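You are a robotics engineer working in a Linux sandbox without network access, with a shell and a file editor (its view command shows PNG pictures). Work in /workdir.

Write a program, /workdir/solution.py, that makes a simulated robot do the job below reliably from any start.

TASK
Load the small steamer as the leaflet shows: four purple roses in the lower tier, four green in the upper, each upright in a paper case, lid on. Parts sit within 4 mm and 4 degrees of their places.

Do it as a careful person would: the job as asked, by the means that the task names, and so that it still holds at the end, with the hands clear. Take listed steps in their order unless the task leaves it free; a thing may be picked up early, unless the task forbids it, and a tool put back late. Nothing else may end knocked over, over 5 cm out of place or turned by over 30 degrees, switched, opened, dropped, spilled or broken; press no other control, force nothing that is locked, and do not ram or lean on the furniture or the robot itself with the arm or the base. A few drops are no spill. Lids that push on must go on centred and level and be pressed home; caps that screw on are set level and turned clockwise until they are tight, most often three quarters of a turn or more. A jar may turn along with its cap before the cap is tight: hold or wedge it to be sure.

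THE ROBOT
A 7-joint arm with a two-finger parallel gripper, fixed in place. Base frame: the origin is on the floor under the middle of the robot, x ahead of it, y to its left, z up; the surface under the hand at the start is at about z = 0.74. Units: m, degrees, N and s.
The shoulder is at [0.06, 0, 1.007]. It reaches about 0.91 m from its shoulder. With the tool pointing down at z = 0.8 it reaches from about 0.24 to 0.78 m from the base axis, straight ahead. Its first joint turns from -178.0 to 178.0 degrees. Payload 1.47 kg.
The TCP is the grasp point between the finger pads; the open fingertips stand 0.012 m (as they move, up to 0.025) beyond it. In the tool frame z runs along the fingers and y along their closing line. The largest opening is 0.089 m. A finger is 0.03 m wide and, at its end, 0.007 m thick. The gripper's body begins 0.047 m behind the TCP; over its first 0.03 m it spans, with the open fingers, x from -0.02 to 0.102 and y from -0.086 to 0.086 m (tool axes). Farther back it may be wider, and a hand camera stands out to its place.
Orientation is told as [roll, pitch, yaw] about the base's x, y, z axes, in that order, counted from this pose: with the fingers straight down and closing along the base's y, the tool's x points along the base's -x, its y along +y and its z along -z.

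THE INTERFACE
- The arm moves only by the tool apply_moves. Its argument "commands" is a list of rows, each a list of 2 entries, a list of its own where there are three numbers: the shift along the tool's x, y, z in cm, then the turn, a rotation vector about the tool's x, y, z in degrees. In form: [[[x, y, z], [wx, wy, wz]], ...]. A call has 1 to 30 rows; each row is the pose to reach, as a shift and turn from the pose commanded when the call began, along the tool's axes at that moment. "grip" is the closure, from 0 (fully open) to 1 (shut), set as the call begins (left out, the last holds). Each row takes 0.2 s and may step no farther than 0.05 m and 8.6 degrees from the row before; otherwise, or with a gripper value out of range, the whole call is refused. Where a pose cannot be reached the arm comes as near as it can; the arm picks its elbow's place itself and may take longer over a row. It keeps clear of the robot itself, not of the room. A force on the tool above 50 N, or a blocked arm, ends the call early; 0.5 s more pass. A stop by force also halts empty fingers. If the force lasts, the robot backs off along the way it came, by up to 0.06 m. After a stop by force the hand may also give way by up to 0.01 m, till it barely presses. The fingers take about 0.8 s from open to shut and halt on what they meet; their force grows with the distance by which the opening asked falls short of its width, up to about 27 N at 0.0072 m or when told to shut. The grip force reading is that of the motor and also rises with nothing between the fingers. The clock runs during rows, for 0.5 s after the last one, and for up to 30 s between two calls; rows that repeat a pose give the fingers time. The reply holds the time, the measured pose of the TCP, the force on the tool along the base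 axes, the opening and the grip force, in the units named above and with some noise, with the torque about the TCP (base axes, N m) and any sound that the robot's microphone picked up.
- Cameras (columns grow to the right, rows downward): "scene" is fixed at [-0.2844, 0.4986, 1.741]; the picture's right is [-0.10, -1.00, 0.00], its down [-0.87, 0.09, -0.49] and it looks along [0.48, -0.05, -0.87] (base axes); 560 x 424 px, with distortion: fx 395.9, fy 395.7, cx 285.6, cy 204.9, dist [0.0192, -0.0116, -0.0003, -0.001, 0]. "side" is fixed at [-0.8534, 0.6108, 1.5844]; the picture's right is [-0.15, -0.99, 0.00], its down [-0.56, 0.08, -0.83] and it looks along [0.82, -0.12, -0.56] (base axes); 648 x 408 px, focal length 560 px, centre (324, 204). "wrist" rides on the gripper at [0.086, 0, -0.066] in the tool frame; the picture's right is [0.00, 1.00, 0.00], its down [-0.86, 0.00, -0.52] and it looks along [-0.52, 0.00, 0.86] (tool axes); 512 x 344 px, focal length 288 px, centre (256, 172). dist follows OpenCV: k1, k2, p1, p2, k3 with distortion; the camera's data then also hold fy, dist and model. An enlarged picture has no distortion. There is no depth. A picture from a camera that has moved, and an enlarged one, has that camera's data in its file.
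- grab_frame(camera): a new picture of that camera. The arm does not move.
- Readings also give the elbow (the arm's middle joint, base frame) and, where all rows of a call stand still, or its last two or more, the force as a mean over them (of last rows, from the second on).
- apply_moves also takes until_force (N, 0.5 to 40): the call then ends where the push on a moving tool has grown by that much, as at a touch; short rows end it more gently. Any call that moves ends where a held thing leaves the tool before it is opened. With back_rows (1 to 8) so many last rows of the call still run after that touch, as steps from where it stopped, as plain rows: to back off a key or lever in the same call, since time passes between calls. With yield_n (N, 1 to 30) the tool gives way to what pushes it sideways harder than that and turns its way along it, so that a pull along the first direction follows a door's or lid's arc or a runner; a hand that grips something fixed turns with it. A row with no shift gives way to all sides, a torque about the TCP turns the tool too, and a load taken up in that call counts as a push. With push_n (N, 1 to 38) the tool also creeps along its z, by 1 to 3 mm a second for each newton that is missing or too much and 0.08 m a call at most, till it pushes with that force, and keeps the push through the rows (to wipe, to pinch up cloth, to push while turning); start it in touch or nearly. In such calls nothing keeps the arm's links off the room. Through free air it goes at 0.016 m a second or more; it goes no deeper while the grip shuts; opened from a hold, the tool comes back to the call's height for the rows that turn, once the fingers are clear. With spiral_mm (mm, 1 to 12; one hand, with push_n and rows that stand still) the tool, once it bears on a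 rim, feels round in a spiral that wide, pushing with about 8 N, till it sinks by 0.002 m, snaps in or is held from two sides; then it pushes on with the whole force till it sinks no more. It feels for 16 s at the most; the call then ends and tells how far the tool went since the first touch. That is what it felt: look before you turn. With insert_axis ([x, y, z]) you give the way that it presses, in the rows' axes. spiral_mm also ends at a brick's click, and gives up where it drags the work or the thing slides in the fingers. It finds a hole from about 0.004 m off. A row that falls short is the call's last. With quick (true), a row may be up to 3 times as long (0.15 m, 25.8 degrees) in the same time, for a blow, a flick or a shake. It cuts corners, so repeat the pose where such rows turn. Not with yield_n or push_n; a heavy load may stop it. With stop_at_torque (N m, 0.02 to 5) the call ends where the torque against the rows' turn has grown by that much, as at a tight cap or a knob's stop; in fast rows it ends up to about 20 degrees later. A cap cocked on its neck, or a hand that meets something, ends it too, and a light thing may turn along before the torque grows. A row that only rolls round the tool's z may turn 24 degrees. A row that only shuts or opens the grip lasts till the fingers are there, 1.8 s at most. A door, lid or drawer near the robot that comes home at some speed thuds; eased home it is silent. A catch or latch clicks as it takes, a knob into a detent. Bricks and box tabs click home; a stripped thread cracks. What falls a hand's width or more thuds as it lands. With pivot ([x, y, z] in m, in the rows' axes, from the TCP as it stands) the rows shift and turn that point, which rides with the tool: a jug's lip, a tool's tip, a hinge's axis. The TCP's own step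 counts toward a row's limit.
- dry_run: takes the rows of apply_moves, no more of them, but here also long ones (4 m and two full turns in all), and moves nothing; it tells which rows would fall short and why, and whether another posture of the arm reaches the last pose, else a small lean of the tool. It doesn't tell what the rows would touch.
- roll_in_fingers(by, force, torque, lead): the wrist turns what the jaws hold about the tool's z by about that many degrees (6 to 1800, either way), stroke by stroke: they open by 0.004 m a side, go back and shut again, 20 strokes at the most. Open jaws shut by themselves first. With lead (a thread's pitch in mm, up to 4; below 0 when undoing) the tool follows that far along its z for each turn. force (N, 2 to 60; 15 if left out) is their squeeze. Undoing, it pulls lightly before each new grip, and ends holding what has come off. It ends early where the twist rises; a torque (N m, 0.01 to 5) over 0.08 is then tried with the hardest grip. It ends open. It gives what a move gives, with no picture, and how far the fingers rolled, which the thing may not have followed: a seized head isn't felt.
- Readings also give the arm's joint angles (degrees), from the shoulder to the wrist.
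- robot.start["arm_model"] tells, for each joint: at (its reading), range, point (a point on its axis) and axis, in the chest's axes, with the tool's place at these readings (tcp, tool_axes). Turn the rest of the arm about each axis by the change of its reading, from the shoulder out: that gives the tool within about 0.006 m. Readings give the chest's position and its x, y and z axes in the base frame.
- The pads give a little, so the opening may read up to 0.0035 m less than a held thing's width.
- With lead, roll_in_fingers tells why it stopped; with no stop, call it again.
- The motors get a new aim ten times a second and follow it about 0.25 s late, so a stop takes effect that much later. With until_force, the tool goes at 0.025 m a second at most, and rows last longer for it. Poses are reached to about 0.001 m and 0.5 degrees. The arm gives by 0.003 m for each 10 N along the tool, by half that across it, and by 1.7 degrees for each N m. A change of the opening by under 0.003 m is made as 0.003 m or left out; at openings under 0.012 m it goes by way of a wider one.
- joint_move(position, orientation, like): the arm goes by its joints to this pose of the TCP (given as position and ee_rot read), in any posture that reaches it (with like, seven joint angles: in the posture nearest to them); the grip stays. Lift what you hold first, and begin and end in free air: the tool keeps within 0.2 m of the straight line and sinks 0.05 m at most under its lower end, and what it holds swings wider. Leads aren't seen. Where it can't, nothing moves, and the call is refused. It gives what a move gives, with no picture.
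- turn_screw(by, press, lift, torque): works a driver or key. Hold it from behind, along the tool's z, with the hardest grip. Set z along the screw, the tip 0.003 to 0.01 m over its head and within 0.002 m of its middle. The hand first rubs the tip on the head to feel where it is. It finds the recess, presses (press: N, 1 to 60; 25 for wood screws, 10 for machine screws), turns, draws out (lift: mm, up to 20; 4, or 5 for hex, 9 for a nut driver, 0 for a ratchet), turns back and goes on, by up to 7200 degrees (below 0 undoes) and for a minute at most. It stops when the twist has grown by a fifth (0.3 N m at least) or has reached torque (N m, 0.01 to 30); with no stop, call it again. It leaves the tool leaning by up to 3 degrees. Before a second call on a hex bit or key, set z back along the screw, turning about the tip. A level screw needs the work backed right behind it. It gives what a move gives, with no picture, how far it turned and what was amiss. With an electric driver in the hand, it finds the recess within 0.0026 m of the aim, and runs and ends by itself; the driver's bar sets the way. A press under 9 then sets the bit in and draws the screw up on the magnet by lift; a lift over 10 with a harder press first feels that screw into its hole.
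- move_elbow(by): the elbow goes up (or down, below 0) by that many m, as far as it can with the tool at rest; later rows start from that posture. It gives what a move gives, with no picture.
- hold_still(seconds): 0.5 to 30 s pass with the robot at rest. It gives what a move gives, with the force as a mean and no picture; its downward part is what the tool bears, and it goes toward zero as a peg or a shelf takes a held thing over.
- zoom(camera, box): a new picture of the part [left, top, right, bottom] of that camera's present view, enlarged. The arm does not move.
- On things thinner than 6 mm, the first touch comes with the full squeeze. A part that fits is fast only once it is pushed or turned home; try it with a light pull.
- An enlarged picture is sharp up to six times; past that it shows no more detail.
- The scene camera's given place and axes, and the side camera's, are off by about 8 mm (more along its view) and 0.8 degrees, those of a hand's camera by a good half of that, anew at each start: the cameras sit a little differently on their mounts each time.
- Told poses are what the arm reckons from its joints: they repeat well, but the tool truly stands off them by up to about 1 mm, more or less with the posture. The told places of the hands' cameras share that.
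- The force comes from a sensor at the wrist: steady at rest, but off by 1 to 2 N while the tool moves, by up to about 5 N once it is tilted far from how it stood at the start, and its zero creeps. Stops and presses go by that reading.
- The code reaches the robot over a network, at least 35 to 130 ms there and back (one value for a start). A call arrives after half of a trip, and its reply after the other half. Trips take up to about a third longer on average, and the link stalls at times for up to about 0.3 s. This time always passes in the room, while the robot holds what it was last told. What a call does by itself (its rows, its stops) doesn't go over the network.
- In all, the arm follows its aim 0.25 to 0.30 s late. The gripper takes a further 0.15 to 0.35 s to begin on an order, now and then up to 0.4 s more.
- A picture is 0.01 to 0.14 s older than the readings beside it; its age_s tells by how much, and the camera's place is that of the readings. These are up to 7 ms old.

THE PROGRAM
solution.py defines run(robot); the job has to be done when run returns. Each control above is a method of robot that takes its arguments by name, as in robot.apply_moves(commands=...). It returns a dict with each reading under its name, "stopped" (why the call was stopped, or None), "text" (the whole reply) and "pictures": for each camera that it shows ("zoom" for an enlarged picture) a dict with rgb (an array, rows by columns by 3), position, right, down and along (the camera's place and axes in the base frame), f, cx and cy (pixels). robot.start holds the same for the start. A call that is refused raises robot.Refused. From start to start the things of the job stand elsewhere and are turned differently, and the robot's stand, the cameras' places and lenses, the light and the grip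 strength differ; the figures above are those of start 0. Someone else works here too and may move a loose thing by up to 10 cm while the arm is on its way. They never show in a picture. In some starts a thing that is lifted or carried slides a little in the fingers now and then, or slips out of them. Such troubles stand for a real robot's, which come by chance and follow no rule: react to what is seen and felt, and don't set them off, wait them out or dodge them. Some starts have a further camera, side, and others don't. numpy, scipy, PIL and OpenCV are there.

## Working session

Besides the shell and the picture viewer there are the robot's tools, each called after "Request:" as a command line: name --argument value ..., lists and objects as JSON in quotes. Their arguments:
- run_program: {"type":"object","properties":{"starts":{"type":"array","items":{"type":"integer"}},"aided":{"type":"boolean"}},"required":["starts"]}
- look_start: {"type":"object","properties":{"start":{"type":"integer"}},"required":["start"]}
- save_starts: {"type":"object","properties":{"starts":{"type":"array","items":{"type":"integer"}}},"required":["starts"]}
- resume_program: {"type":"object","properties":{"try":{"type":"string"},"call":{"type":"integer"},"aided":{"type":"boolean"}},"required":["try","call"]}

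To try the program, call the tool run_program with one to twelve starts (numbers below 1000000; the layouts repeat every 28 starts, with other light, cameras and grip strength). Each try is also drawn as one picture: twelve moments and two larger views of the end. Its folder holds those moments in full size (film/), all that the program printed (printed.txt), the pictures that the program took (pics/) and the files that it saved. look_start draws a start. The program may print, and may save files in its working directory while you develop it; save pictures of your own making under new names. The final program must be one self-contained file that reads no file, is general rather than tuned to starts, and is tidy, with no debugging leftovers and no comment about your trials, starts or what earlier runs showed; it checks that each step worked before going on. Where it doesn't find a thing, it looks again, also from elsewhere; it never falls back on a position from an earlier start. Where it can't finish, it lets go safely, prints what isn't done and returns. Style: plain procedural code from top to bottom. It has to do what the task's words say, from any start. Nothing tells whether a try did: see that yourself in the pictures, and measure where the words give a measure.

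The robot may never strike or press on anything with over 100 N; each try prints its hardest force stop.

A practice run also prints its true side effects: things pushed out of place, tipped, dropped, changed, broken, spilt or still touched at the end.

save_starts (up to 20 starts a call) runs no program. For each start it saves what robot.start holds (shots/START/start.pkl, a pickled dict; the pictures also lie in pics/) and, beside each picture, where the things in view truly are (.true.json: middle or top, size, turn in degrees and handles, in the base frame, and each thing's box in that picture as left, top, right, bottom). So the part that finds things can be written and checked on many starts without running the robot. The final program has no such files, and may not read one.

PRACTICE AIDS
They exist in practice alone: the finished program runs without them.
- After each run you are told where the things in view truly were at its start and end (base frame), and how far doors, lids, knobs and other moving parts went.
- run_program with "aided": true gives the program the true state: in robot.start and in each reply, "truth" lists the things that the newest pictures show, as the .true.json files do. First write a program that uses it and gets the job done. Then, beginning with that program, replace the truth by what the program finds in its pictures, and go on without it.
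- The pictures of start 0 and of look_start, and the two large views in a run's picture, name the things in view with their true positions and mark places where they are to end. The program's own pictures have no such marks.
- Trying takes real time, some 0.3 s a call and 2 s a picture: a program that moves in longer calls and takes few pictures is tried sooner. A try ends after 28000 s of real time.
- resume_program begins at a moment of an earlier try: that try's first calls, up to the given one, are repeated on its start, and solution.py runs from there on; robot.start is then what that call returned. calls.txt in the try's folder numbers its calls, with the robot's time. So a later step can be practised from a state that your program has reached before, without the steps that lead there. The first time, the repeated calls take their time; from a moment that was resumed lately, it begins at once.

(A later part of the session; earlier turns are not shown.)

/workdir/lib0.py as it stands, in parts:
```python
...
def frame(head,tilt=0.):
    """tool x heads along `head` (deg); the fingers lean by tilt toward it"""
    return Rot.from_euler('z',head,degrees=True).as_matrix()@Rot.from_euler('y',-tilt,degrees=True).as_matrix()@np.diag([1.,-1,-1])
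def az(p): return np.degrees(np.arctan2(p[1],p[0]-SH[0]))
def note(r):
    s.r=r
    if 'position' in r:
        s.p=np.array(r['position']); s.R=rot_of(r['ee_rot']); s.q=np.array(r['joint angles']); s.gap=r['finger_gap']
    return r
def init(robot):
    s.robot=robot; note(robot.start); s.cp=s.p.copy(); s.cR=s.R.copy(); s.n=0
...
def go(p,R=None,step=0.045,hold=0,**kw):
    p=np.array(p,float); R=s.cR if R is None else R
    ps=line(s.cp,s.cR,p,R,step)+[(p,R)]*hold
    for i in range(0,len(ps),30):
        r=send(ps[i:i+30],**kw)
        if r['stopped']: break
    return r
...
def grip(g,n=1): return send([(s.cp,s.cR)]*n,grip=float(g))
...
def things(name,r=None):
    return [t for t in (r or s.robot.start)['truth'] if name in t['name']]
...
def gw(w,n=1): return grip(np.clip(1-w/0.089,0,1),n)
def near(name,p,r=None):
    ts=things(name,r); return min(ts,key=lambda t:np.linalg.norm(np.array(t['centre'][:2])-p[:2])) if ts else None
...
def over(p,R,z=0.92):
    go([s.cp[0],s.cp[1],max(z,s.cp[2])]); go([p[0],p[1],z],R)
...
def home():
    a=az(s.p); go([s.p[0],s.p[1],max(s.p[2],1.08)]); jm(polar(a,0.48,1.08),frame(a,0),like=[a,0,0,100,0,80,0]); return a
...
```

```bash
cd /workdir; ls; cat lib0.py
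```

```text
exp.py
geo.py
geo2.py
geo3.py
lay.py
leaf.py
lib0.py
m3.pk
mont.py
pics
runs
shots
sm.py
solution.py
start0
tile.py
tri.py
v
import time, pickle
import numpy as np, cv2
from scipy.spatial.transform import Rotation as Rot
R0=np.diag([-1.,1,-1]); SH=np.array([0.06,0,1.007])
VERB=False
class S: pass
s=S()
def rot_of(rpy): return Rot.from_euler('xyz',rpy,degrees=True).as_matrix()@R0
def frame(head,tilt=0.):
    """tool x heads along `head` (deg); the fingers lean by tilt toward it"""
    return Rot.from_euler('z',head,degrees=True).as_matrix()@Rot.from_euler('y',-tilt,degrees=True).as_matrix()@np.diag([1.,-1,-1])
def az(p): return np.degrees(np.arctan2(p[1],p[0]-SH[0]))
def note(r):
    s.r=r
    if 'position' in r:
        s.p=np.array(r['position']); s.R=rot_of(r['ee_rot']); s.q=np.array(r['joint angles']); s.gap=r['finger_gap']
    return r
def init(robot):
    s.robot=robot; note(robot.start); s.cp=s.p.copy(); s.cR=s.R.copy(); s.n=0
def send(poses,**kw):
    rows=[[list(map(float,100*s.cR.T@(p-s.cp))),list(map(float,Rot.from_matrix(s.cR.T@R).as_rotvec(degrees=True)))] for p,R in poses]
    t=time.time()
    r=note(s.robot.apply_moves(commands=rows,**kw))
    s.cp,s.cR=poses[-1]
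    e=1000*(s.p-s.cp); er=Rot.from_matrix(s.R@s.cR.T).as_rotvec(degrees=True)
    if VERB: print(f"[{r['clock']:.1f}] p {s.p} err {e.round(1)} {er.round(2)} F {r['ft_force']} M {r['moment']} gap {s.gap} gf {r['grip_force']} q {s.q} {r['stopped'] or ''} {time.time()-t:.1f}s", {k:v for k,v in r.items() if k not in ('clock','position','ee_rot','ft_force','moment','finger_gap','grip_force','joint angles','elbow','chest position','chest axes','text','stopped','pictures','truth')})
    if not r['stopped'] and (np.linalg.norm(e)>4 or np.linalg.norm(er)>2):
        print('SHORT',e.round(1),er.round(1),s.q,r['text'].split(chr(10))[-1]); r['stopped']='short'
    if r['stopped']: s.cp,s.cR=s.p.copy(),s.R.copy()
    return r
def line(p0,R0_,p,R,step=0.045,turn=8.):
    w=Rot.from_matrix(R0_.T@R).as_rotvec()
    n=int(max(1,np.ceil(np.linalg.norm(p-p0)/step),np.ceil(np.degrees(np.linalg.norm(w))/turn)))
    return [(p0+(p-p0)*k/n,R0_@Rot.from_rotvec(w*k/n).as_matrix()) for k in range(1,n+1)]
def go(p,R=None,step=0.045,hold=0,**kw):
    p=np.array(p,float); R=s.cR if R is None else R
    ps=line(s.cp,s.cR,p,R,step)+[(p,R)]*hold
    for i in range(0,len(ps),30):
        r=send(ps[i:i+30],**kw)
        if r['stopped']: break
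    return r
def jm(p,R,like=None):
    rpy=Rot.from_matrix(R@R0.T).as_euler('xyz',degrees=True)
    kw={} if like is None else {'like':[float(x) for x in like]}
    r=note(s.robot.joint_move(position=[float(x) for x in p],orientation=[float(x) for x in rpy],**kw))
    s.cp,s.cR=np.array(p,float),R
    pass
    return r
def grip(g,n=1): return send([(s.cp,s.cR)]*n,grip=float(g))
def snap(name,cam='wrist',box=None):
    r=s.robot.grab_frame(camera=cam) if box is None else s.robot.zoom(camera=cam,box=[int(b) for b in box])
    p=dict(r['pictures'][cam if box is None else 'zoom']); p['tp']=s.p; p['tR']=s.R; p['gap']=s.gap; p['truth']=r.get('truth')
    pickle.dump(p,open(f'{name}.pkl','wb')); cv2.imwrite(f'{name}.png',p['rgb'][:,:,::-1]); return p
def proj(c,P):
    d=np.asarray(P)-c['position']; z=d@c['along']
    return np.stack([c['cx']+c['f']*(d@c['right'])/z,c['cy']+c['f']*(d@c['down'])/z],-1)
def watch(name,P,half=0.1,cam='scene'):
    c=s.robot.start['pictures'][cam]; u,v=proj(c,P); h=c['f']*half/((np.array(P)-c['position'])@c['along'])
    H,W=c['rgb'].shape[:2]
    return snap(name,cam,[max(0,u-h*1.33),max(0,v-h),min(W,u+h*1.33),min(H,v+h)])
def things(name,r=None):
    return [t for t in (r or s.robot.start)['truth'] if name in t['name']]
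def tip(gap): return np.sqrt(0.055**2-(gap/2-0.009)**2)-0.030
def gw(w,n=1): return grip(np.clip(1-w/0.089,0,1),n)
def near(name,p,r=None):
    ts=things(name,r); return min(ts,key=lambda t:np.linalg.norm(np.array(t['centre'][:2])-p[:2])) if ts else None
def tell(name,p=None):
    r=s.robot.grab_frame(camera='scene'); t=near(name,s.p if p is None else p,r); print('   truth',t['name'],t['centre'],t['yaw'],t['tilt'],t['foot_top_z'],t['size'],'tcp',s.p,'gap',s.gap,'gf',s.r['grip_force']); return t
def over(p,R,z=0.92):
    go([s.cp[0],s.cp[1],max(z,s.cp[2])]); go([p[0],p[1],z],R)
def look(name,P,head,tilt,dist):
    R=frame(head,tilt); a=R@np.array([-0.5158,0,0.8568]); p=np.array(P)-a*dist-R@np.array([0.086,0,-0.066])
    go(p,R); return snap(name)
def touch(dz,f=2,step=0.001):
    r=go(s.cp-[0,0,dz],step=step,until_force=f); st=r['stopped']; r=note(s.robot.hold_still(seconds=0.5)); print('touch',st,r['position'],r['ee_rot'],r['ft_force'],'gap',s.gap,'tip z',round(r['position'][2]-tip(s.gap),4))
def polar(a,r,z): return np.array([0.06+r*np.cos(np.radians(a)),r*np.sin(np.radians(a)),z])
def home():
    a=az(s.p); go([s.p[0],s.p[1],max(s.p[2],1.08)]); jm(polar(a,0.48,1.08),frame(a,0),like=[a,0,0,100,0,80,0]); return a
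def arm(p,R):
    z=R[:,2]; d=p-0.2468*z-SH; u=d-(d@z)*z; u/=np.linalg.norm(u); w=d-0.076*u; D=np.linalg.norm(w)
    if D>0.648: return D,90
    h=np.array([w[0],w[1],0]); h/=np.linalg.norm(h)
    lean=np.arccos(w[2]/D)+np.arccos((D*D+0.3512**2-0.2977**2)/(2*D*0.3512))+np.radians(12.75)
    fa=h*np.sin(lean)+np.array([0,0,np.cos(lean)])
    return D,np.degrees(np.arctan2(fa@u,fa@z))
def lookat(name,P,head,tilt,dist,du=0,dv=0,hold=2):
    R=frame(head,tilt); a=R@(np.array([-0.5158,0,0.8568])+du*np.array([0,1,0])+dv*np.array([-0.8568,0,-0.5158])); p=np.array(P)-a*dist-R@np.array([0.086,0,-0.066])
    D,j6=arm(p,R)
    if D>0.635 or j6<18: print('skip',name,D,j6); return
    go(p,R,hold=hold); c=snap(name); return c
```

```bash
cd /workdir; cat geo.py; echo ------; cat geo2.py; echo ------; cat geo3.py; echo -----; cat tile.py sm.py; echo ----; cat exp.py
```

```text
import pickle,glob,numpy as np,cv2
from scipy.spatial.transform import Rotation as Rot
from scipy.optimize import least_squares
from scipy.ndimage import maximum_filter
def L(f):
    c=pickle.load(open(f,'rb')); c['R0']=np.stack([c['right'],c['down'],c['along']],1); c['p0']=np.array(c['position'])
    c['g']=np.log(c['rgb'].astype(np.float32).mean(2)+10); return c
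def cam(c,m):
    return c['p0']+c['R0']@m[:3], c['R0']@Rot.from_rotvec(m[3:6]).as_matrix()
def proj(c,P,m):
    p,R=cam(c,m); d=(np.asarray(P)-p)@R
    return np.array([c['cx'],c['cy']])+c['f']*(1+(m[6] if len(m)>6 else 0))*d[...,:2]/d[...,2:]
def Rz(a): return Rot.from_euler('z',a).as_matrix()
def rect(c,m,o,R,half,res,img=None):
    g=np.arange(-half,half+res/2,res); X=o+g[None,:,None]*R[:,0]+g[:,None,None]*R[:,1]
    uv=proj(c,X,m).astype(np.float32)-0.5*OFF
    return cv2.remap(c['g'] if img is None else img,uv[...,0],uv[...,1],cv2.INTER_CUBIC,borderMode=cv2.BORDER_REPLICATE),g
OFF=1
def holes(c,m,o,R,pitch,search):
    im,g=rect(c,m,o,R,0.09,0.0005); b=cv2.GaussianBlur(im,(0,0),4)
    xx=cv2.Sobel(b,-1,2,0)/4; yy=cv2.Sobel(b,-1,0,2)/4; xy=cv2.Sobel(b,-1,1,1)/4
    D=np.sqrt(np.maximum(xx*yy-xy**2,0))*16; out=[]
    k=int(search/0.0005)
    for i in range(-3,4):
        for j in range(-3,4):
            u,v=int(round(180+i*pitch/0.0005)),int(round(180+j*pitch/0.0005)); w=D[v-k:v+k+1,u-k:u+k+1]
            a,bb=np.unravel_index(w.argmax(),w.shape)
            if w.max()<0.04 or min(a,bb)==0 or max(a,bb)==2*k: continue
            v+=a-k;u+=bb-k
            du=(D[v,u+1]-D[v,u-1])/2/(2*D[v,u]-D[v,u+1]-D[v,u-1]); dv=(D[v+1,u]-D[v-1,u])/2/(2*D[v,u]-D[v+1,u]-D[v-1,u])
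            out.append([i,j,*proj(c,o+R@np.array([(u+du-180)*0.0005,(v+dv-180)*0.0005,0]),m)])
    return np.array(out)
def calib(cs,t,free=True):
    x=np.r_[np.zeros(7),t['centre'][:2],0.752,np.radians(t['yaw']),0.023]
    for s in (0.011,0.006,0.003):
        H=[holes(c,x[:7],x[7:10],Rz(x[10]),x[11],s) for c in cs]
        def f(x):
            return np.concatenate([(proj(c,x[7:10]+np.c_[h[:,:2]*x[11],np.zeros(len(h))]@Rz(x[10]).T,x[:7])-h[:,2:]).ravel()/0.3 for c,h in zip(cs,H)]+[x[:3]/0.005,x[3:6]/0.008,[x[6]/(0.01 if free else 1e-5)]])
        r=least_squares(f,x,loss='cauchy',x_scale=0.001); x=r.x
    return x,np.median(abs(r.fun))*0.3,[len(h) for h in H]
if __name__=='__main__':
  np.set_printoptions(precision=2,suppress=True,linewidth=200)
  for OFF in (0,1):
   for free in (True,False):
    for d in ['runs/007_start3']+sorted(glob.glob('runs/009*')):
        cs=[L(f) for f in sorted(glob.glob(d+'/T?.pkl'))]
        t=min([t for t in cs[0]['truth'] if 'tier' in t['name']],key=lambda t:np.linalg.norm(np.array(t['centre'])-cs[0]['tp']))
        x,e,n=calib(cs,t,free); print(d[-7:],'t',x[:3]*1000,'r',np.degrees(x[3:6]),'f%',round(x[6]*100,2),'err',(x[7:9]-t['centre'][:2])*1000,'z',round(x[9],4),'pitch',round(x[11]*1000,2),round(e,2),n)
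        pickle.dump(x,open(d+'/cal.pk','wb'))
    print()
------
import geo
from geo import *
np.set_printoptions(precision=2,suppress=True,linewidth=200)
def calib2(cs,t,pitch=None):
    n=len(cs); x=np.r_[np.zeros(7),t['centre'][:2],0.753,np.radians(t['yaw']),0.024,np.zeros(6*n)]
    M=lambda x,k:np.r_[x[:6]+x[12+6*k:18+6*k],x[6]]
    for s in (0.011,0.006,0.003):
        H=[holes(c,M(x,k),x[7:10],Rz(x[10]),x[11],s) for k,c in enumerate(cs)]
        def f(x):
            return np.concatenate([(proj(c,x[7:10]+np.c_[h[:,:2]*x[11],np.zeros(len(h))]@Rz(x[10]).T,M(x,k))-h[:,2:]).ravel()/0.3 for k,(c,h) in enumerate(zip(cs,H))]+[x[:3]/0.005,x[3:6]/0.008,[x[6]/0.01],(x[12:].reshape(-1,6)/([0.0004]*3+[0.0015]*3)).ravel()])
        r=least_squares(f,x,loss='soft_l1',x_scale=0.001); x=r.x
    return x,np.median(abs(r.fun))*0.3,[len(h) for h in H]
if __name__=='__main__':
  for d in sorted(glob.glob('runs/010*')):
    cs=[L(f) for f in sorted(glob.glob(d+'/T?.pkl'))]
    t=min([t for t in cs[0]['truth'] if 'tier' in t['name']],key=lambda t:np.linalg.norm(np.array(t['centre'])-cs[0]['tp']))
    x,e,n=calib2(cs,t); print(d[-7:],'t',x[:3]*1000,'r',np.degrees(x[3:6]),'f%',round(x[6]*100,2),'err',(x[7:9]-t['centre'][:2])*1000,'z',round(x[9],4),'pitch',round(x[11]*1000,2),round(e,2),n)
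    print((x[12:].reshape(-1,6)*([1000]*3+[57.3]*3)).std(0))
    pickle.dump(x[:12],open(d+'/cal.pk','wb'))
    for k in range(3):
        c=L(d+f'/Z{k}.pkl'); h=holes(c,x[:7],x[7:10],Rz(x[10]),x[11],0.008); print(k,c['age_s'],c['p0']*1000,np.median(h[:,2:]-proj(c,x[7:10]+np.c_[h[:,:2]*x[11],np.zeros(len(h))]@Rz(x[10]).T,x[:7]),0))
------
from geo import *
from scipy.ndimage import map_coordinates
from scipy.optimize import minimize
np.set_printoptions(precision=2,suppress=True,linewidth=200)
def calib3(cs,t):
    x=np.r_[np.zeros(6),t['centre'][:2],np.radians(t['yaw'])]
    for s in (0.011,0.006,0.003):
        H=[holes(c,x[:6],np.r_[x[6:8],0.753],Rz(x[8]),0.024,s) for k,c in enumerate(cs)]
        def f(x):
            return np.concatenate([(proj(c,np.r_[x[6:8],0.753]+np.c_[h[:,:2]*0.024,np.zeros(len(h))]@Rz(x[8]).T,x[:6])-h[:,2:]).ravel()/2 for k,(c,h) in enumerate(zip(cs,H))]+[x[:3]/0.004,x[3:6]/0.01])
        r=least_squares(f,x,loss='soft_l1',x_scale=0.001); x=r.x
    return x
def samp(c,m,P):
    uv=proj(c,P,m)-0.5; return map_coordinates(c['g'],[uv[...,1],uv[...,0]],order=1,mode='nearest')
def ngrad(c,m,P,T):
    uv=proj(c,P,m)-0.5; t=proj(c,P+T*1e-4,m)-0.5-uv; n=t[...,::-1]*[1,-1]/np.linalg.norm(t,axis=-1,keepdims=True)*0.6
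    f=lambda uv:map_coordinates(c['g'],[uv[...,1],uv[...,0]],order=1,mode='nearest')
    return f(uv+n)-f(uv-n)
def section(cs,m,pose,rs,zs,ts,sides=range(4),axis=0):
    out=0
    for c in cs:
        for k in sides:
            R=Rz(pose[2]+k*np.pi/2); r,z,t=np.meshgrid(rs,zs,ts,indexing='xy')
            P=np.stack([r,t,z] if axis==0 else [t,r,z],-1)@R.T+[pose[0],pose[1],0.74]
            out=out+np.sqrt(abs(ngrad(c,m,P,R[:,1-axis]).mean(-1)))
    return out
def ring(cs,m,xy,rs,zs):
    out=0
    for c in cs:
        r,z,a=np.meshgrid(rs,zs,np.arange(96)*np.pi/48,indexing='xy')
        P=np.stack([r*np.cos(a)+xy[0],r*np.sin(a)+xy[1],z+0.74],-1); T=np.stack([-np.sin(a),np.cos(a),0*a],-1)
        out=out+np.sqrt(abs(ngrad(c,m,P,T).reshape(*r.shape[:2],8,12).mean(-1))).sum(-1)
    return out
def show(S,rs,zs,name):
    im=cv2.resize(((S-S.min())/np.ptp(S))[::-1],None,fx=5,fy=5,interpolation=cv2.INTER_NEAREST); im=cv2.cvtColor((im**1.5*255).astype(np.uint8),cv2.COLOR_GRAY2BGR)
    pk=np.argwhere((S==maximum_filter(S,5))&(S>S.min()+0.55*np.ptp(S))); pk=sorted(pk,key=lambda p:-S[tuple(p)])[:7]
    print(name,[(round(rs[j]*1000,1),round(zs[i]*1000,1),round(float((S[i,j]-S.min())/np.ptp(S)),2)) for i,j in pk].__repr__().replace('np.float64',''))
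    cv2.putText(im,f'{name} r{rs[0]*1000:.0f}..{rs[-1]*1000:.0f} z{zs[0]*1000:.0f}..{zs[-1]*1000:.0f}',(2,14),0,0.45,(0,255,255),1); cv2.imwrite(f'v/sec_{name}.png',im)
A=lambda a,b:np.arange(a,b+.01,0.5)/1000
if __name__=='__main__':
    d='runs/010_start27'; cs=[L(f) for f in sorted(glob.glob(d+'/T?.pkl'))]; x=pickle.load(open(d+'/cal.pk','rb')); m=x[:7]; pose=[x[7],x[8],x[10]]
    ts=np.linspace(-0.07,0.07,40)
    show(section(cs,m,pose,A(72,95),A(55,85),ts),A(72,95),A(55,85),'tier')
    show(section(cs,m,pose,A(95,125),A(35,70),np.linspace(-0.02,0.02,20),(0,2)),A(95,125),A(35,70),'thandle')
    show(section(cs,m,pose,A(15,40),A(35,70),np.r_[np.linspace(0.106,0.112,6)],(0,2),1),A(15,40),A(35,70),'thend')
    d='runs/007_start3'; cs=[L(f) for f in sorted(glob.glob(d+'/T?.pkl'))]
    x=calib3(cs,dict(centre=[0.715,-0.24],yaw=-89)); m=x[:6]; print(x[:3]*1000,np.degrees(x[3:6]),x[6:8]*1000); pickle.dump(m,open('m3.pk','wb'))
    cs=[L(f) for f in sorted(glob.glob(d+'/P?.pkl'))]; pose=[0.733,0.076,np.radians(-95)]
    show(section(cs,m,pose,A(72,95),A(45,75),ts),A(72,95),A(45,75),'pan')
    show(section(cs,m,pose,A(95,125),A(25,60),np.linspace(-0.02,0.02,20),(0,2)),A(95,125),A(25,60),'phandle')
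    cs=[L(f) for f in sorted(glob.glob(d+'/D?.pkl'))]
    r=minimize(lambda p:-np.sort(section(cs,m,[p[0]/1000,p[1]/1000,np.radians(p[2])],A(83,89),A(8,16)[::2],ts[::3]).ravel())[-5:].sum(),[503,52,-13],method='Nelder-Mead',options=dict(initial_simplex=np.array([503,52,-13])+np.r_[[[0,0,0]],np.eye(3)*3])); print(r.x); pose=[r.x[0]/1000,r.x[1]/1000,np.radians(r.x[2])]
    show(section(cs,m,pose,A(65,95),A(0,30),ts*0.9),A(65,95),A(0,30),'lid')
    show(ring(cs,m,pose,A(5,25),A(40,80)),A(5,25),A(40,80),'knob')
    show(section(cs,m,pose,A(10,30),A(25,60),ts*0.15),A(10,30),A(25,60),'lidtop')
    cs=[L(f'runs/005_start3/{n}.pkl') for n in ('c6','c7')]+[L('runs/004_start3/w_1.0.pkl')]
    show(ring(cs,m,[0.449,0.302],A(18,32),A(-3,25)),A(18,32),A(-3,25),'case')
-----
import cv2,sys,numpy as np
out=sys.argv[1]; n=int(sys.argv[2]); ims=[]
for f in sys.argv[3:]:
    im=cv2.imread(f); cv2.putText(im,f.split('/')[-1][:-4],(3,14),0,0.5,(0,0,255),1); ims.append(im)
h=max(i.shape[0] for i in ims); w=max(i.shape[1] for i in ims)
ims=[cv2.copyMakeBorder(i,0,h-i.shape[0],0,w-i.shape[1],0) for i in ims]
while len(ims)%n: ims.append(ims[0]*0)
cv2.imwrite(out,np.vstack([np.hstack(ims[i:i+n]) for i in range(0,len(ims),n)]))
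import cv2,sys
im=cv2.imread(sys.argv[1]); f=float(sys.argv[2]); cv2.imwrite(sys.argv[1],cv2.resize(im,None,fx=f,fy=f,interpolation=cv2.INTER_AREA))
----
def U(a): return np.array([np.cos(np.radians(a)),np.sin(np.radians(a)),0])
def exact(p,R):
    go(p,R,hold=2)
    e=np.array(p)-s.p
    if np.linalg.norm(e)>0.0004: go(s.cp+e,hold=1)
def run(robot):
    init(robot); home()
    ros=sorted(things('rose'),key=lambda t:np.linalg.norm(np.array(t['centre'])-SH))
    for t,w in zip(ros,(0.0405,0.040,0.0395,0.039,0.0385)):
        P=np.array(t['centre'][:2]); over(P,frame(az(P)),0.9); gw(0.054); go([*P,0.757+tip(0.038)])
        r=gw(w); a=(s.gap,r['grip_force']); go(s.cp+[0,0,0.02]); b=(s.gap,s.r['grip_force']); r=robot.hold_still(seconds=2); go(s.cp-[0,0,0.02]); print('rose',w,a,b,r['finger_gap'],r['grip_force'],s.gap,s.r['grip_force']); gw(0.054)
    t=min(things('tier'),key=lambda t:np.linalg.norm(np.array(t['centre'])-SH)); pan=things('pan')[0]
    fix=lambda t:(t['yaw']+90-az(t['centre'])+90)%180-90+az(t['centre'])
    y0=fix(t); y1=fix(pan)
    P=np.array(t['centre'])-U(y0)*0.0835
    over(P,frame(y0-90)); gw(0.018); exact([P[0],P[1],0.807],s.cR); grip(1,2); print('shut',s.gap,s.r['grip_force']); snap('n0'); go(s.cp+[0,0,0.1],hold=2); snap('n1')
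    n=U(y1); u=U(y1-90); C=np.array([*pan['centre'][:2],0.873])
    go([*(C-n*0.0835)[:2],s.cp[2]],frame(y1-90))
    for a,b,y in ((0,0,0),(1,0,0),(-1,0,0),(0,1,0),(0,-1,0),(2,0,0),(-2,0,0),(0,2,0),(0,-2,0),(3,0,0),(-3,0,0),(0,3,0),(0,-3,0),(0,0,0)):
        Q=C+n*a/1000+u*b/1000-U(y1+y)*0.0835; R=Rot.from_rotvec(u*np.radians(0.9)).as_matrix()@frame(y1-90+y)
        exact(Q,R); r=go(s.cp-[0,0,0.02],step=0.002,until_force=2); r=note(robot.hold_still(seconds=0.5)); print('nest',a,b,y,'dz',round((s.p[2]-0.857)*1000,1),'dxy',((s.p-Q)[:2]*1000).round(1),r['ft_force'],r['moment'])
        go(Q,R)
    snap('n2'); go(s.cp-[0,0,0.02],step=0.002,until_force=3)
    gw(0.018); go(s.cp+[0,0,0.08]); t=tell('tier'); tell('pan')
    C=np.array([*t['centre'][:2],0.802])
    for h,w,up in ((y1+45,0.060,0.007),(y1+45,0.060,0.003),(y1+45,0.060,0.011),(y1+45,0.048,0.020)):
        go([*(C-U(h)*0.035)[:2],0.93],frame(h)); gw(w); exact(C-U(h)*0.035+[0,0,up+tip(w)],s.cR)
        r=go(s.cp-U(h)*0.036,step=0.0012,until_force=1.5); print('corner',w,up,r['stopped'] is not None,'reach',-((s.p-C)@U(h)).round(4),r['ft_force']); go(s.cp+U(h)*0.01); go([s.cp[0],s.cp[1],0.93])
```

View /workdir/start0/pics/000_scene.png

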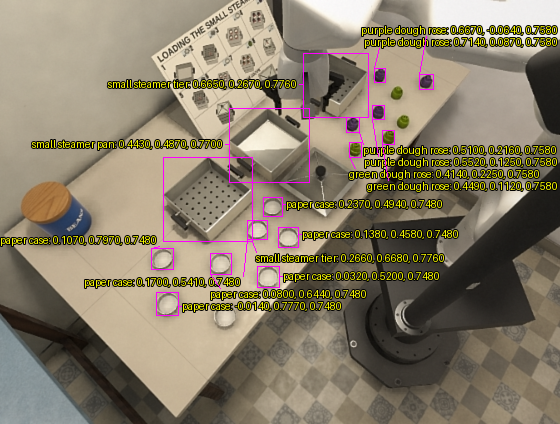

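```bash
cd /workdir; ls runs/009_start0 runs/012_start13 runs/012_start13/film; cat runs/012_start13/printed.txt | head -40; python tile.py v/a.png 4 runs/009_start0/s*.png; python sm.py v/a.png 0.8; python -c "
import json;d=json.load(open('shots/0/000_scene.true.json')) if 0 else None
"; ls shots/0
```

```text
runs/009_start0:
P0.pkl
P0.png
P1.pkl
P1.png
T0.pkl
T0.png
T1.pkl
T1.png
T2.pkl
T2.png
cal.pk
calls.txt
film
film.png
pics
printed.txt
sA0.pkl
sA0.png
sA24.pkl
sA24.png
sA48.pkl
sA48.png
sA72.pkl
sA72.png
sA96.pkl
sA96.png
sB48.pkl
sB48.png
sB8.pkl
sB8.png
sB88.pkl
sB88.png
solution.py

runs/012_start13:
calls.txt
film
film.png
n0.pkl
n0.png
n1.pkl
n1.png
n2.pkl
n2.png
pics
printed.txt
solution.py

runs/012_start13/film:
00_0s.png
01_19s.png
02_37s.png
03_56s.png
04_75s.png
05_92s.png
06_111s.png
07_131s.png
08_154s.png
09_171s.png
10_194s.png
11_217s.png
rose 0.0405 (0.0413, 1.1) (0.0413, 0.6) 0.0413 0.1 0.0413 0.7
rose 0.04 (0.0408, 1.0) (0.0492, 0.0) 0.0396 0.0 0.0408 2.7
SHORT [ 1.5 -0.9  3.7] [-0.4 -0.5 -0. ] [ 28.4  22.4 -34.8 126.3  20.9  36.3 -14.9] chest axes: [[1.0, 0.0, 0.0001], [0.0, 1.0, 0.0], [-0.0001, 0.0, 1.0]]
rose 0.0395 (0.042, 5.5) (0.0389, 0.0) 0.0389 0.1 0.0396 2.1
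rose 0.039 (0.0396, 1.2) (0.0376, 0.1) 0.0389 0.0 0.0389 0.0
rose 0.0385 (0.0396, 2.0) (0.0391, 1.4) 0.0391 1.0 0.0391 1.1
shut 0.0029 20.9
nest 0 0 0 dz -1.4 dxy [0.  0.5] [0.0, -0.1, -3.1] [-0.13, 0.23, 0.0]
nest 1 0 0 dz 2.6 dxy [-0.  -0.2] [-0.6, -0.3, -3.3] [-0.12, 0.2, -0.01]
nest -1 0 0 dz -1.4 dxy [ 0.3 -0.3] [-0.2, -0.1, -3.0] [-0.14, 0.19, 0.0]
nest 0 1 0 dz 4.0 dxy [0.4 0.1] [-0.3, 0.3, -3.3] [-0.11, 0.22, 0.07]
nest 0 -1 0 dz -1.0 dxy [-0.1 -0.5] [0.0, 0.0, -2.8] [-0.17, 0.21, 0.0]
nest 2 0 0 dz 6.0 dxy [-0.6  0.1] [0.0, 0.0, -3.3] [-0.15, 0.22, -0.01]
nest -2 0 0 dz -1.4 dxy [0.1 0.2] [-0.1, -0.1, -2.6] [-0.11, 0.21, 0.0]
nest 0 2 0 dz 4.6 dxy [0.  0.2] [-0.8, 0.5, -2.8] [-0.11, 0.23, 0.04]
nest 0 -2 0 dz 2.7 dxy [ 0.  -0.3] [-0.1, 0.0, -3.2] [-0.14, 0.22, 0.0]
nest 3 0 0 dz 7.9 dxy [-0.1 -0.1] [0.0, -0.1, -3.4] [-0.13, 0.21, 0.0]
nest -3 0 0 dz 3.2 dxy [0.4 0. ] [0.2, 0.1, -3.3] [-0.13, 0.21, -0.02]
nest 0 3 0 dz 6.1 dxy [-0.1  0.5] [-1.8, 1.4, -2.5] [-0.08, 0.23, 0.07]
nest 0 -3 0 dz 5.0 dxy [0.2 0.3] [0.7, -1.2, -2.7] [-0.16, 0.21, -0.01]
nest 0 0 0 dz -1.0 dxy [-0.3 -0.5] [-0.2, -0.2, -2.8] [-0.17, 0.12, 0.0]
   truth small steamer tier [0.476, 0.418, 0.825] -57.0 0 [0.789, 0.861] [0.228, 0.17, 0.072] tcp [0.4051 0.3725 0.9397] gap 0.018 gf 0.1
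   truth small steamer pan [0.475, 0.418, 0.77] -57.0 0 [0.74, 0.8] [0.228, 0.17, 0.06] tcp [0.4051 0.3725 0.9397] gap 0.018 gf 0.1
corner 0.06 0.007 True reach 0.0527 [-0.1, 0.0, -0.1]
corner 0.06 0.003 True reach 0.0497 [-0.3, 0.2, 0.4]
corner 0.06 0.011 True reach 0.0564 [-0.3, 0.1, 0.2]
corner 0.048 0.02 True reach 0.0699 [-0.5, 0.2, 0.1]
pics
start.pkl
```

View /workdir/v/a.png

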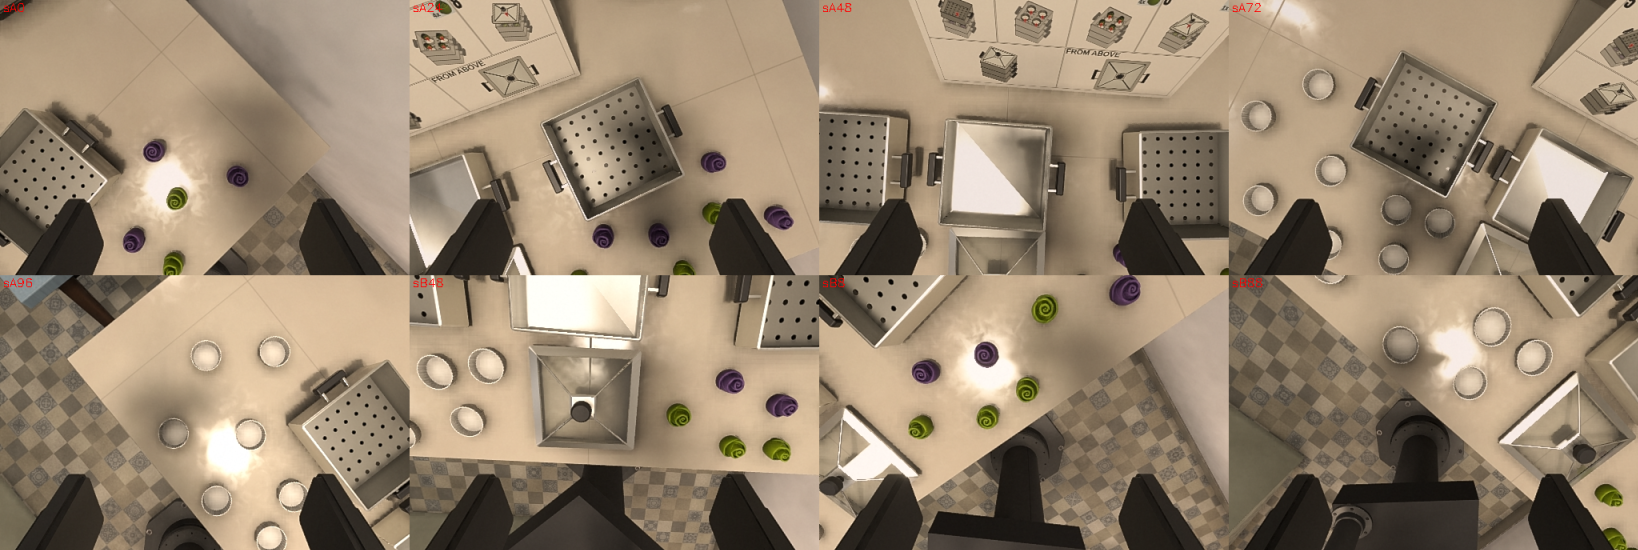

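```bash
cd /workdir; cat > exp.py <<'E'
def U(a): return np.array([np.cos(np.radians(a)),np.sin(np.radians(a)),0])
def exact(p,R):
    go(p,R,hold=2)
    e=np.array(p)-s.p
    if np.linalg.norm(e)>0.0004: go(s.cp+e,hold=1)
def run(robot):
    init(robot); home()
    t=min(things('tier'),key=lambda t:np.linalg.norm(np.array(t['centre'])-SH)); pan=things('pan')[0]
    fix=lambda t:(t['yaw']+90-az(t['centre'])+90)%180-90+az(t['centre'])
    for a,b,y in ((2,0,0),(-2.5,0,0),(0,2.5,0),(3,3,0),(-3,-3,0),(4,0,0),(0,-4,0),(0,0,2.5),(-5,0,0),(6,0,0)):
        y0=fix(t); y1=fix(pan)
        P=np.array(t['centre'])-U(y0)*0.0835
        over(P,frame(y0-90),0.94); gw(0.022); exact([P[0],P[1],t['foot_top_z'][1]-0.005],s.cR); grip(1,2); go([s.cp[0],s.cp[1],0.89]); g=s.gap
        n=U(y1); u=U(y1-90); C=np.array([*pan['centre'][:2],0.873])
        go([*(C-n*0.0835)[:2],s.cp[2]],frame(y1-90))
        Q=C+n*a/1000+u*b/1000-U(y1+y)*0.0835; R=Rot.from_rotvec(u*np.radians(0.9)).as_matrix()@frame(y1-90+y)
        exact(Q,R); r=go(s.cp-[0,0,0.02],step=0.002,until_force=2.5); r=note(robot.hold_still(seconds=0.5)); dz=round((s.p[2]-0.856)*1000,1); F=r['ft_force']
        gw(0.022); go(s.cp+[0,0,0.08]); r=robot.grab_frame(camera='wrist'); 
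        go(s.cp+[0,0,0.1]); r=robot.grab_frame(camera='scene'); t=near('tier',C,r); p0=pan; pan=near('pan',C,r) or pan
        print('nest',a,b,y,'gap',g,'dz',dz,F,'tier',t['centre'],t['yaw'],t['tilt'],t['foot_top_z'],'pan',pan['centre'][:2],pan['yaw'])
E
cat lib0.py exp.py > solution.py
python - <<'E'
import pickle,numpy as np
for k in range(28):
    s=pickle.load(open(f'/workdir/shots/{k}/start.pkl','rb'))
    w=s['pictures']['wrist']
    if k==0: print(s.keys(), w.keys(), s['pictures']['scene'].keys())
    print(k,s['position'],s['chest position'],round(w['f'],1),w['cx'],w['cy'],w['rgb'].shape,w.get('dist'),list(s['pictures']), s['arm_model']['joints'][1]['point'] if isinstance(s['arm_model'],dict) and 'joints' in s['arm_model'] else '')
print(s['arm_model'])
E
```

```text
dict_keys(['stopped', 'text', 'clock', 'position', 'ee_rot', 'ft_force', 'moment', 'finger_gap', 'grip_force', 'joint angles', 'elbow', 'chest position', 'chest axes', 'pictures', 'arm_model']) dict_keys(['position', 'right', 'down', 'along', 'f', 'cx', 'cy', 'age_s', 'rgb']) dict_keys(['position', 'right', 'down', 'along', 'f', 'cx', 'cy', 'fy', 'dist', 'model', 'age_s', 'rgb'])
0 [0.3022, 0.4137, 1.0863] [-0.0001, -0.0001, 1.0069] 288.4 256.0 172.0 (344, 512, 3) None ['scene', 'wrist', 'side'] 
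1 [0.3855, 0.1, 1.0841] [-0.0001, -0.0, 1.0069] 288.4 256.0 172.0 (344, 512, 3) None ['scene', 'wrist', 'side'] 
2 [0.4168, 0.0583, 1.0541] [0.0001, 0.0, 1.007] 288.4 256.0 172.0 (344, 512, 3) None ['scene', 'wrist', 'side'] 
3 [0.4535, -0.0943, 0.9967] [0.0, -0.0001, 1.0071] 288.4 256.0 172.0 (344, 512, 3) None ['scene', 'wrist', 'side'] 
4 [0.2065, 0.3462, 1.0264] [-0.0001, -0.0002, 1.007] 288.4 256.0 172.0 (344, 512, 3) None ['scene', 'wrist', 'side'] 
5 [0.4276, 0.1764, 1.0899] [0.0001, 0.0002, 1.0071] 288.4 256.0 172.0 (344, 512, 3) None ['scene', 'wrist', 'side'] 
6 [0.4217, 0.3278, 1.0442] [-0.0, 0.0, 1.0071] 288.4 256.0 172.0 (344, 512, 3) None ['scene', 'wrist', 'side'] 
7 [0.4352, 0.3085, 1.0299] [0.0001, 0.0, 1.0069] 288.4 256.0 172.0 (344, 512, 3) None ['scene', 'wrist', 'side'] 
8 [0.5276, -0.0138, 1.0311] [-0.0001, 0.0, 1.0069] 288.4 256.0 172.0 (344, 512, 3) None ['scene', 'wrist', 'side'] 
9 [0.1603, 0.3503, 1.0304] [-0.0, -0.0, 1.007] 288.4 256.0 172.0 (344, 512, 3) None ['scene', 'wrist', 'side'] 
10 [0.474, -0.2452, 0.9949] [-0.0001, -0.0001, 1.0069] 288.4 256.0 172.0 (344, 512, 3) None ['scene', 'wrist', 'side'] 
11 [0.3905, 0.2721, 1.0884] [0.0, 0.0002, 1.007] 288.4 256.0 172.0 (344, 512, 3) None ['scene', 'wrist', 'side'] 
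12 [0.4634, 0.0174, 1.0337] [0.0, -0.0001, 1.0071] 288.4 256.0 172.0 (344, 512, 3) None ['scene', 'wrist', 'side'] 
13 [0.1668, 0.5017, 1.09] [0.0002, 0.0001, 1.0069] 288.4 256.0 172.0 (344, 512, 3) None ['scene', 'wrist', 'side'] 
14 [0.3793, 0.278, 1.077] [-0.0, -0.0001, 1.0071] 288.4 256.0 172.0 (344, 512, 3) None ['scene', 'wrist', 'side'] 
15 [0.4415, 0.285, 1.0387] [0.0001, 0.0001, 1.0069] 288.4 256.0 172.0 (344, 512, 3) None ['scene', 'wrist', 'side'] 
16 [0.3869, 0.3679, 1.0931] [-0.0, 0.0, 1.007] 288.4 256.0 172.0 (344, 512, 3) None ['scene', 'wrist', 'side'] 
17 [0.2011, 0.3423, 1.049] [0.0, 0.0002, 1.0071] 288.4 256.0 172.0 (344, 512, 3) None ['scene', 'wrist', 'side'] 
18 [0.1022, 0.4253, 1.0298] [0.0001, 0.0, 1.007] 288.4 256.0 172.0 (344, 512, 3) None ['scene', 'wrist', 'side'] 
19 [0.3952, -0.138, 1.0984] [0.0001, -0.0001, 1.007] 288.4 256.0 172.0 (344, 512, 3) None ['scene', 'wrist', 'side'] 
20 [0.444, -0.171, 1.0258] [0.0001, 0.0, 1.007] 288.4 256.0 172.0 (344, 512, 3) None ['scene', 'wrist', 'side'] 
21 [0.3895, 0.0388, 1.0926] [-0.0001, -0.0001, 1.007] 288.4 256.0 172.0 (344, 512, 3) None ['scene', 'wrist', 'side'] 
22 [0.4348, 0.1918, 1.0172] [-0.0, -0.0, 1.0069] 288.4 256.0 172.0 (344, 512, 3) None ['scene', 'wrist', 'side'] 
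23 [0.4017, -0.126, 1.0602] [0.0001, 0.0001, 1.007] 288.4 256.0 172.0 (344, 512, 3) None ['scene', 'wrist', 'side'] 
24 [0.02, 0.3981, 1.0766] [0.0001, -0.0002, 1.0068] 288.4 256.0 172.0 (344, 512, 3) None ['scene', 'wrist', 'side'] 
25 [0.1383, 0.5025, 1.0847] [-0.0001, 0.0002, 1.0069] 288.4 256.0 172.0 (344, 512, 3) None ['scene', 'wrist', 'side'] 
26 [0.3492, 0.1514, 1.0785] [0.0, -0.0001, 1.007] 288.4 256.0 172.0 (344, 512, 3) None ['scene', 'wrist', 'side'] 
27 [0.4383, -0.3045, 1.053] [0.0, -0.0, 1.0069] 288.4 256.0 172.0 (344, 512, 3) None ['scene', 'wrist', 'side'] 
{'at': [-36.25, 1.22, -2.61, 101.38, 0.07, 77.43, 141.14], 'range': [[-175.0, 175.0], [-116.0, 118.0], [-175.0, 175.0], [-3.0, 181.0], [-175.0, 175.0], [-95.0, 178.0], [-175.0, 175.0]], 'point': [[0.06, 0.0, 0.0], [0.06, 0.0, 0.0], [0.065, -0.0037, 0.2929], [0.1059, -0.0366, 0.2918], [0.3794, -0.2569, 0.2927], [0.3794, -0.2569, 0.2927], [0.4385, -0.3046, 0.1957]], 'axis': [[0.0, 0.0, 1.0], [0.5913, 0.8065, 0.0], [0.0172, -0.0126, 0.9998], [0.6273, 0.7788, -0.001], [0.7599, -0.6124, -0.2181], [0.6276, 0.7786, 0.0003], [-0.0002, 0.0005, -1.0]], 'slides': [False, False, False, False, False, False, False], 'tcp': [0.4385, -0.3045, 0.0459], 'tool_axes': [[-1.0, 0.0002, 0.0002], [0.0002, 1.0, 0.0005], [-0.0002, 0.0005, -1.0]]}
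```

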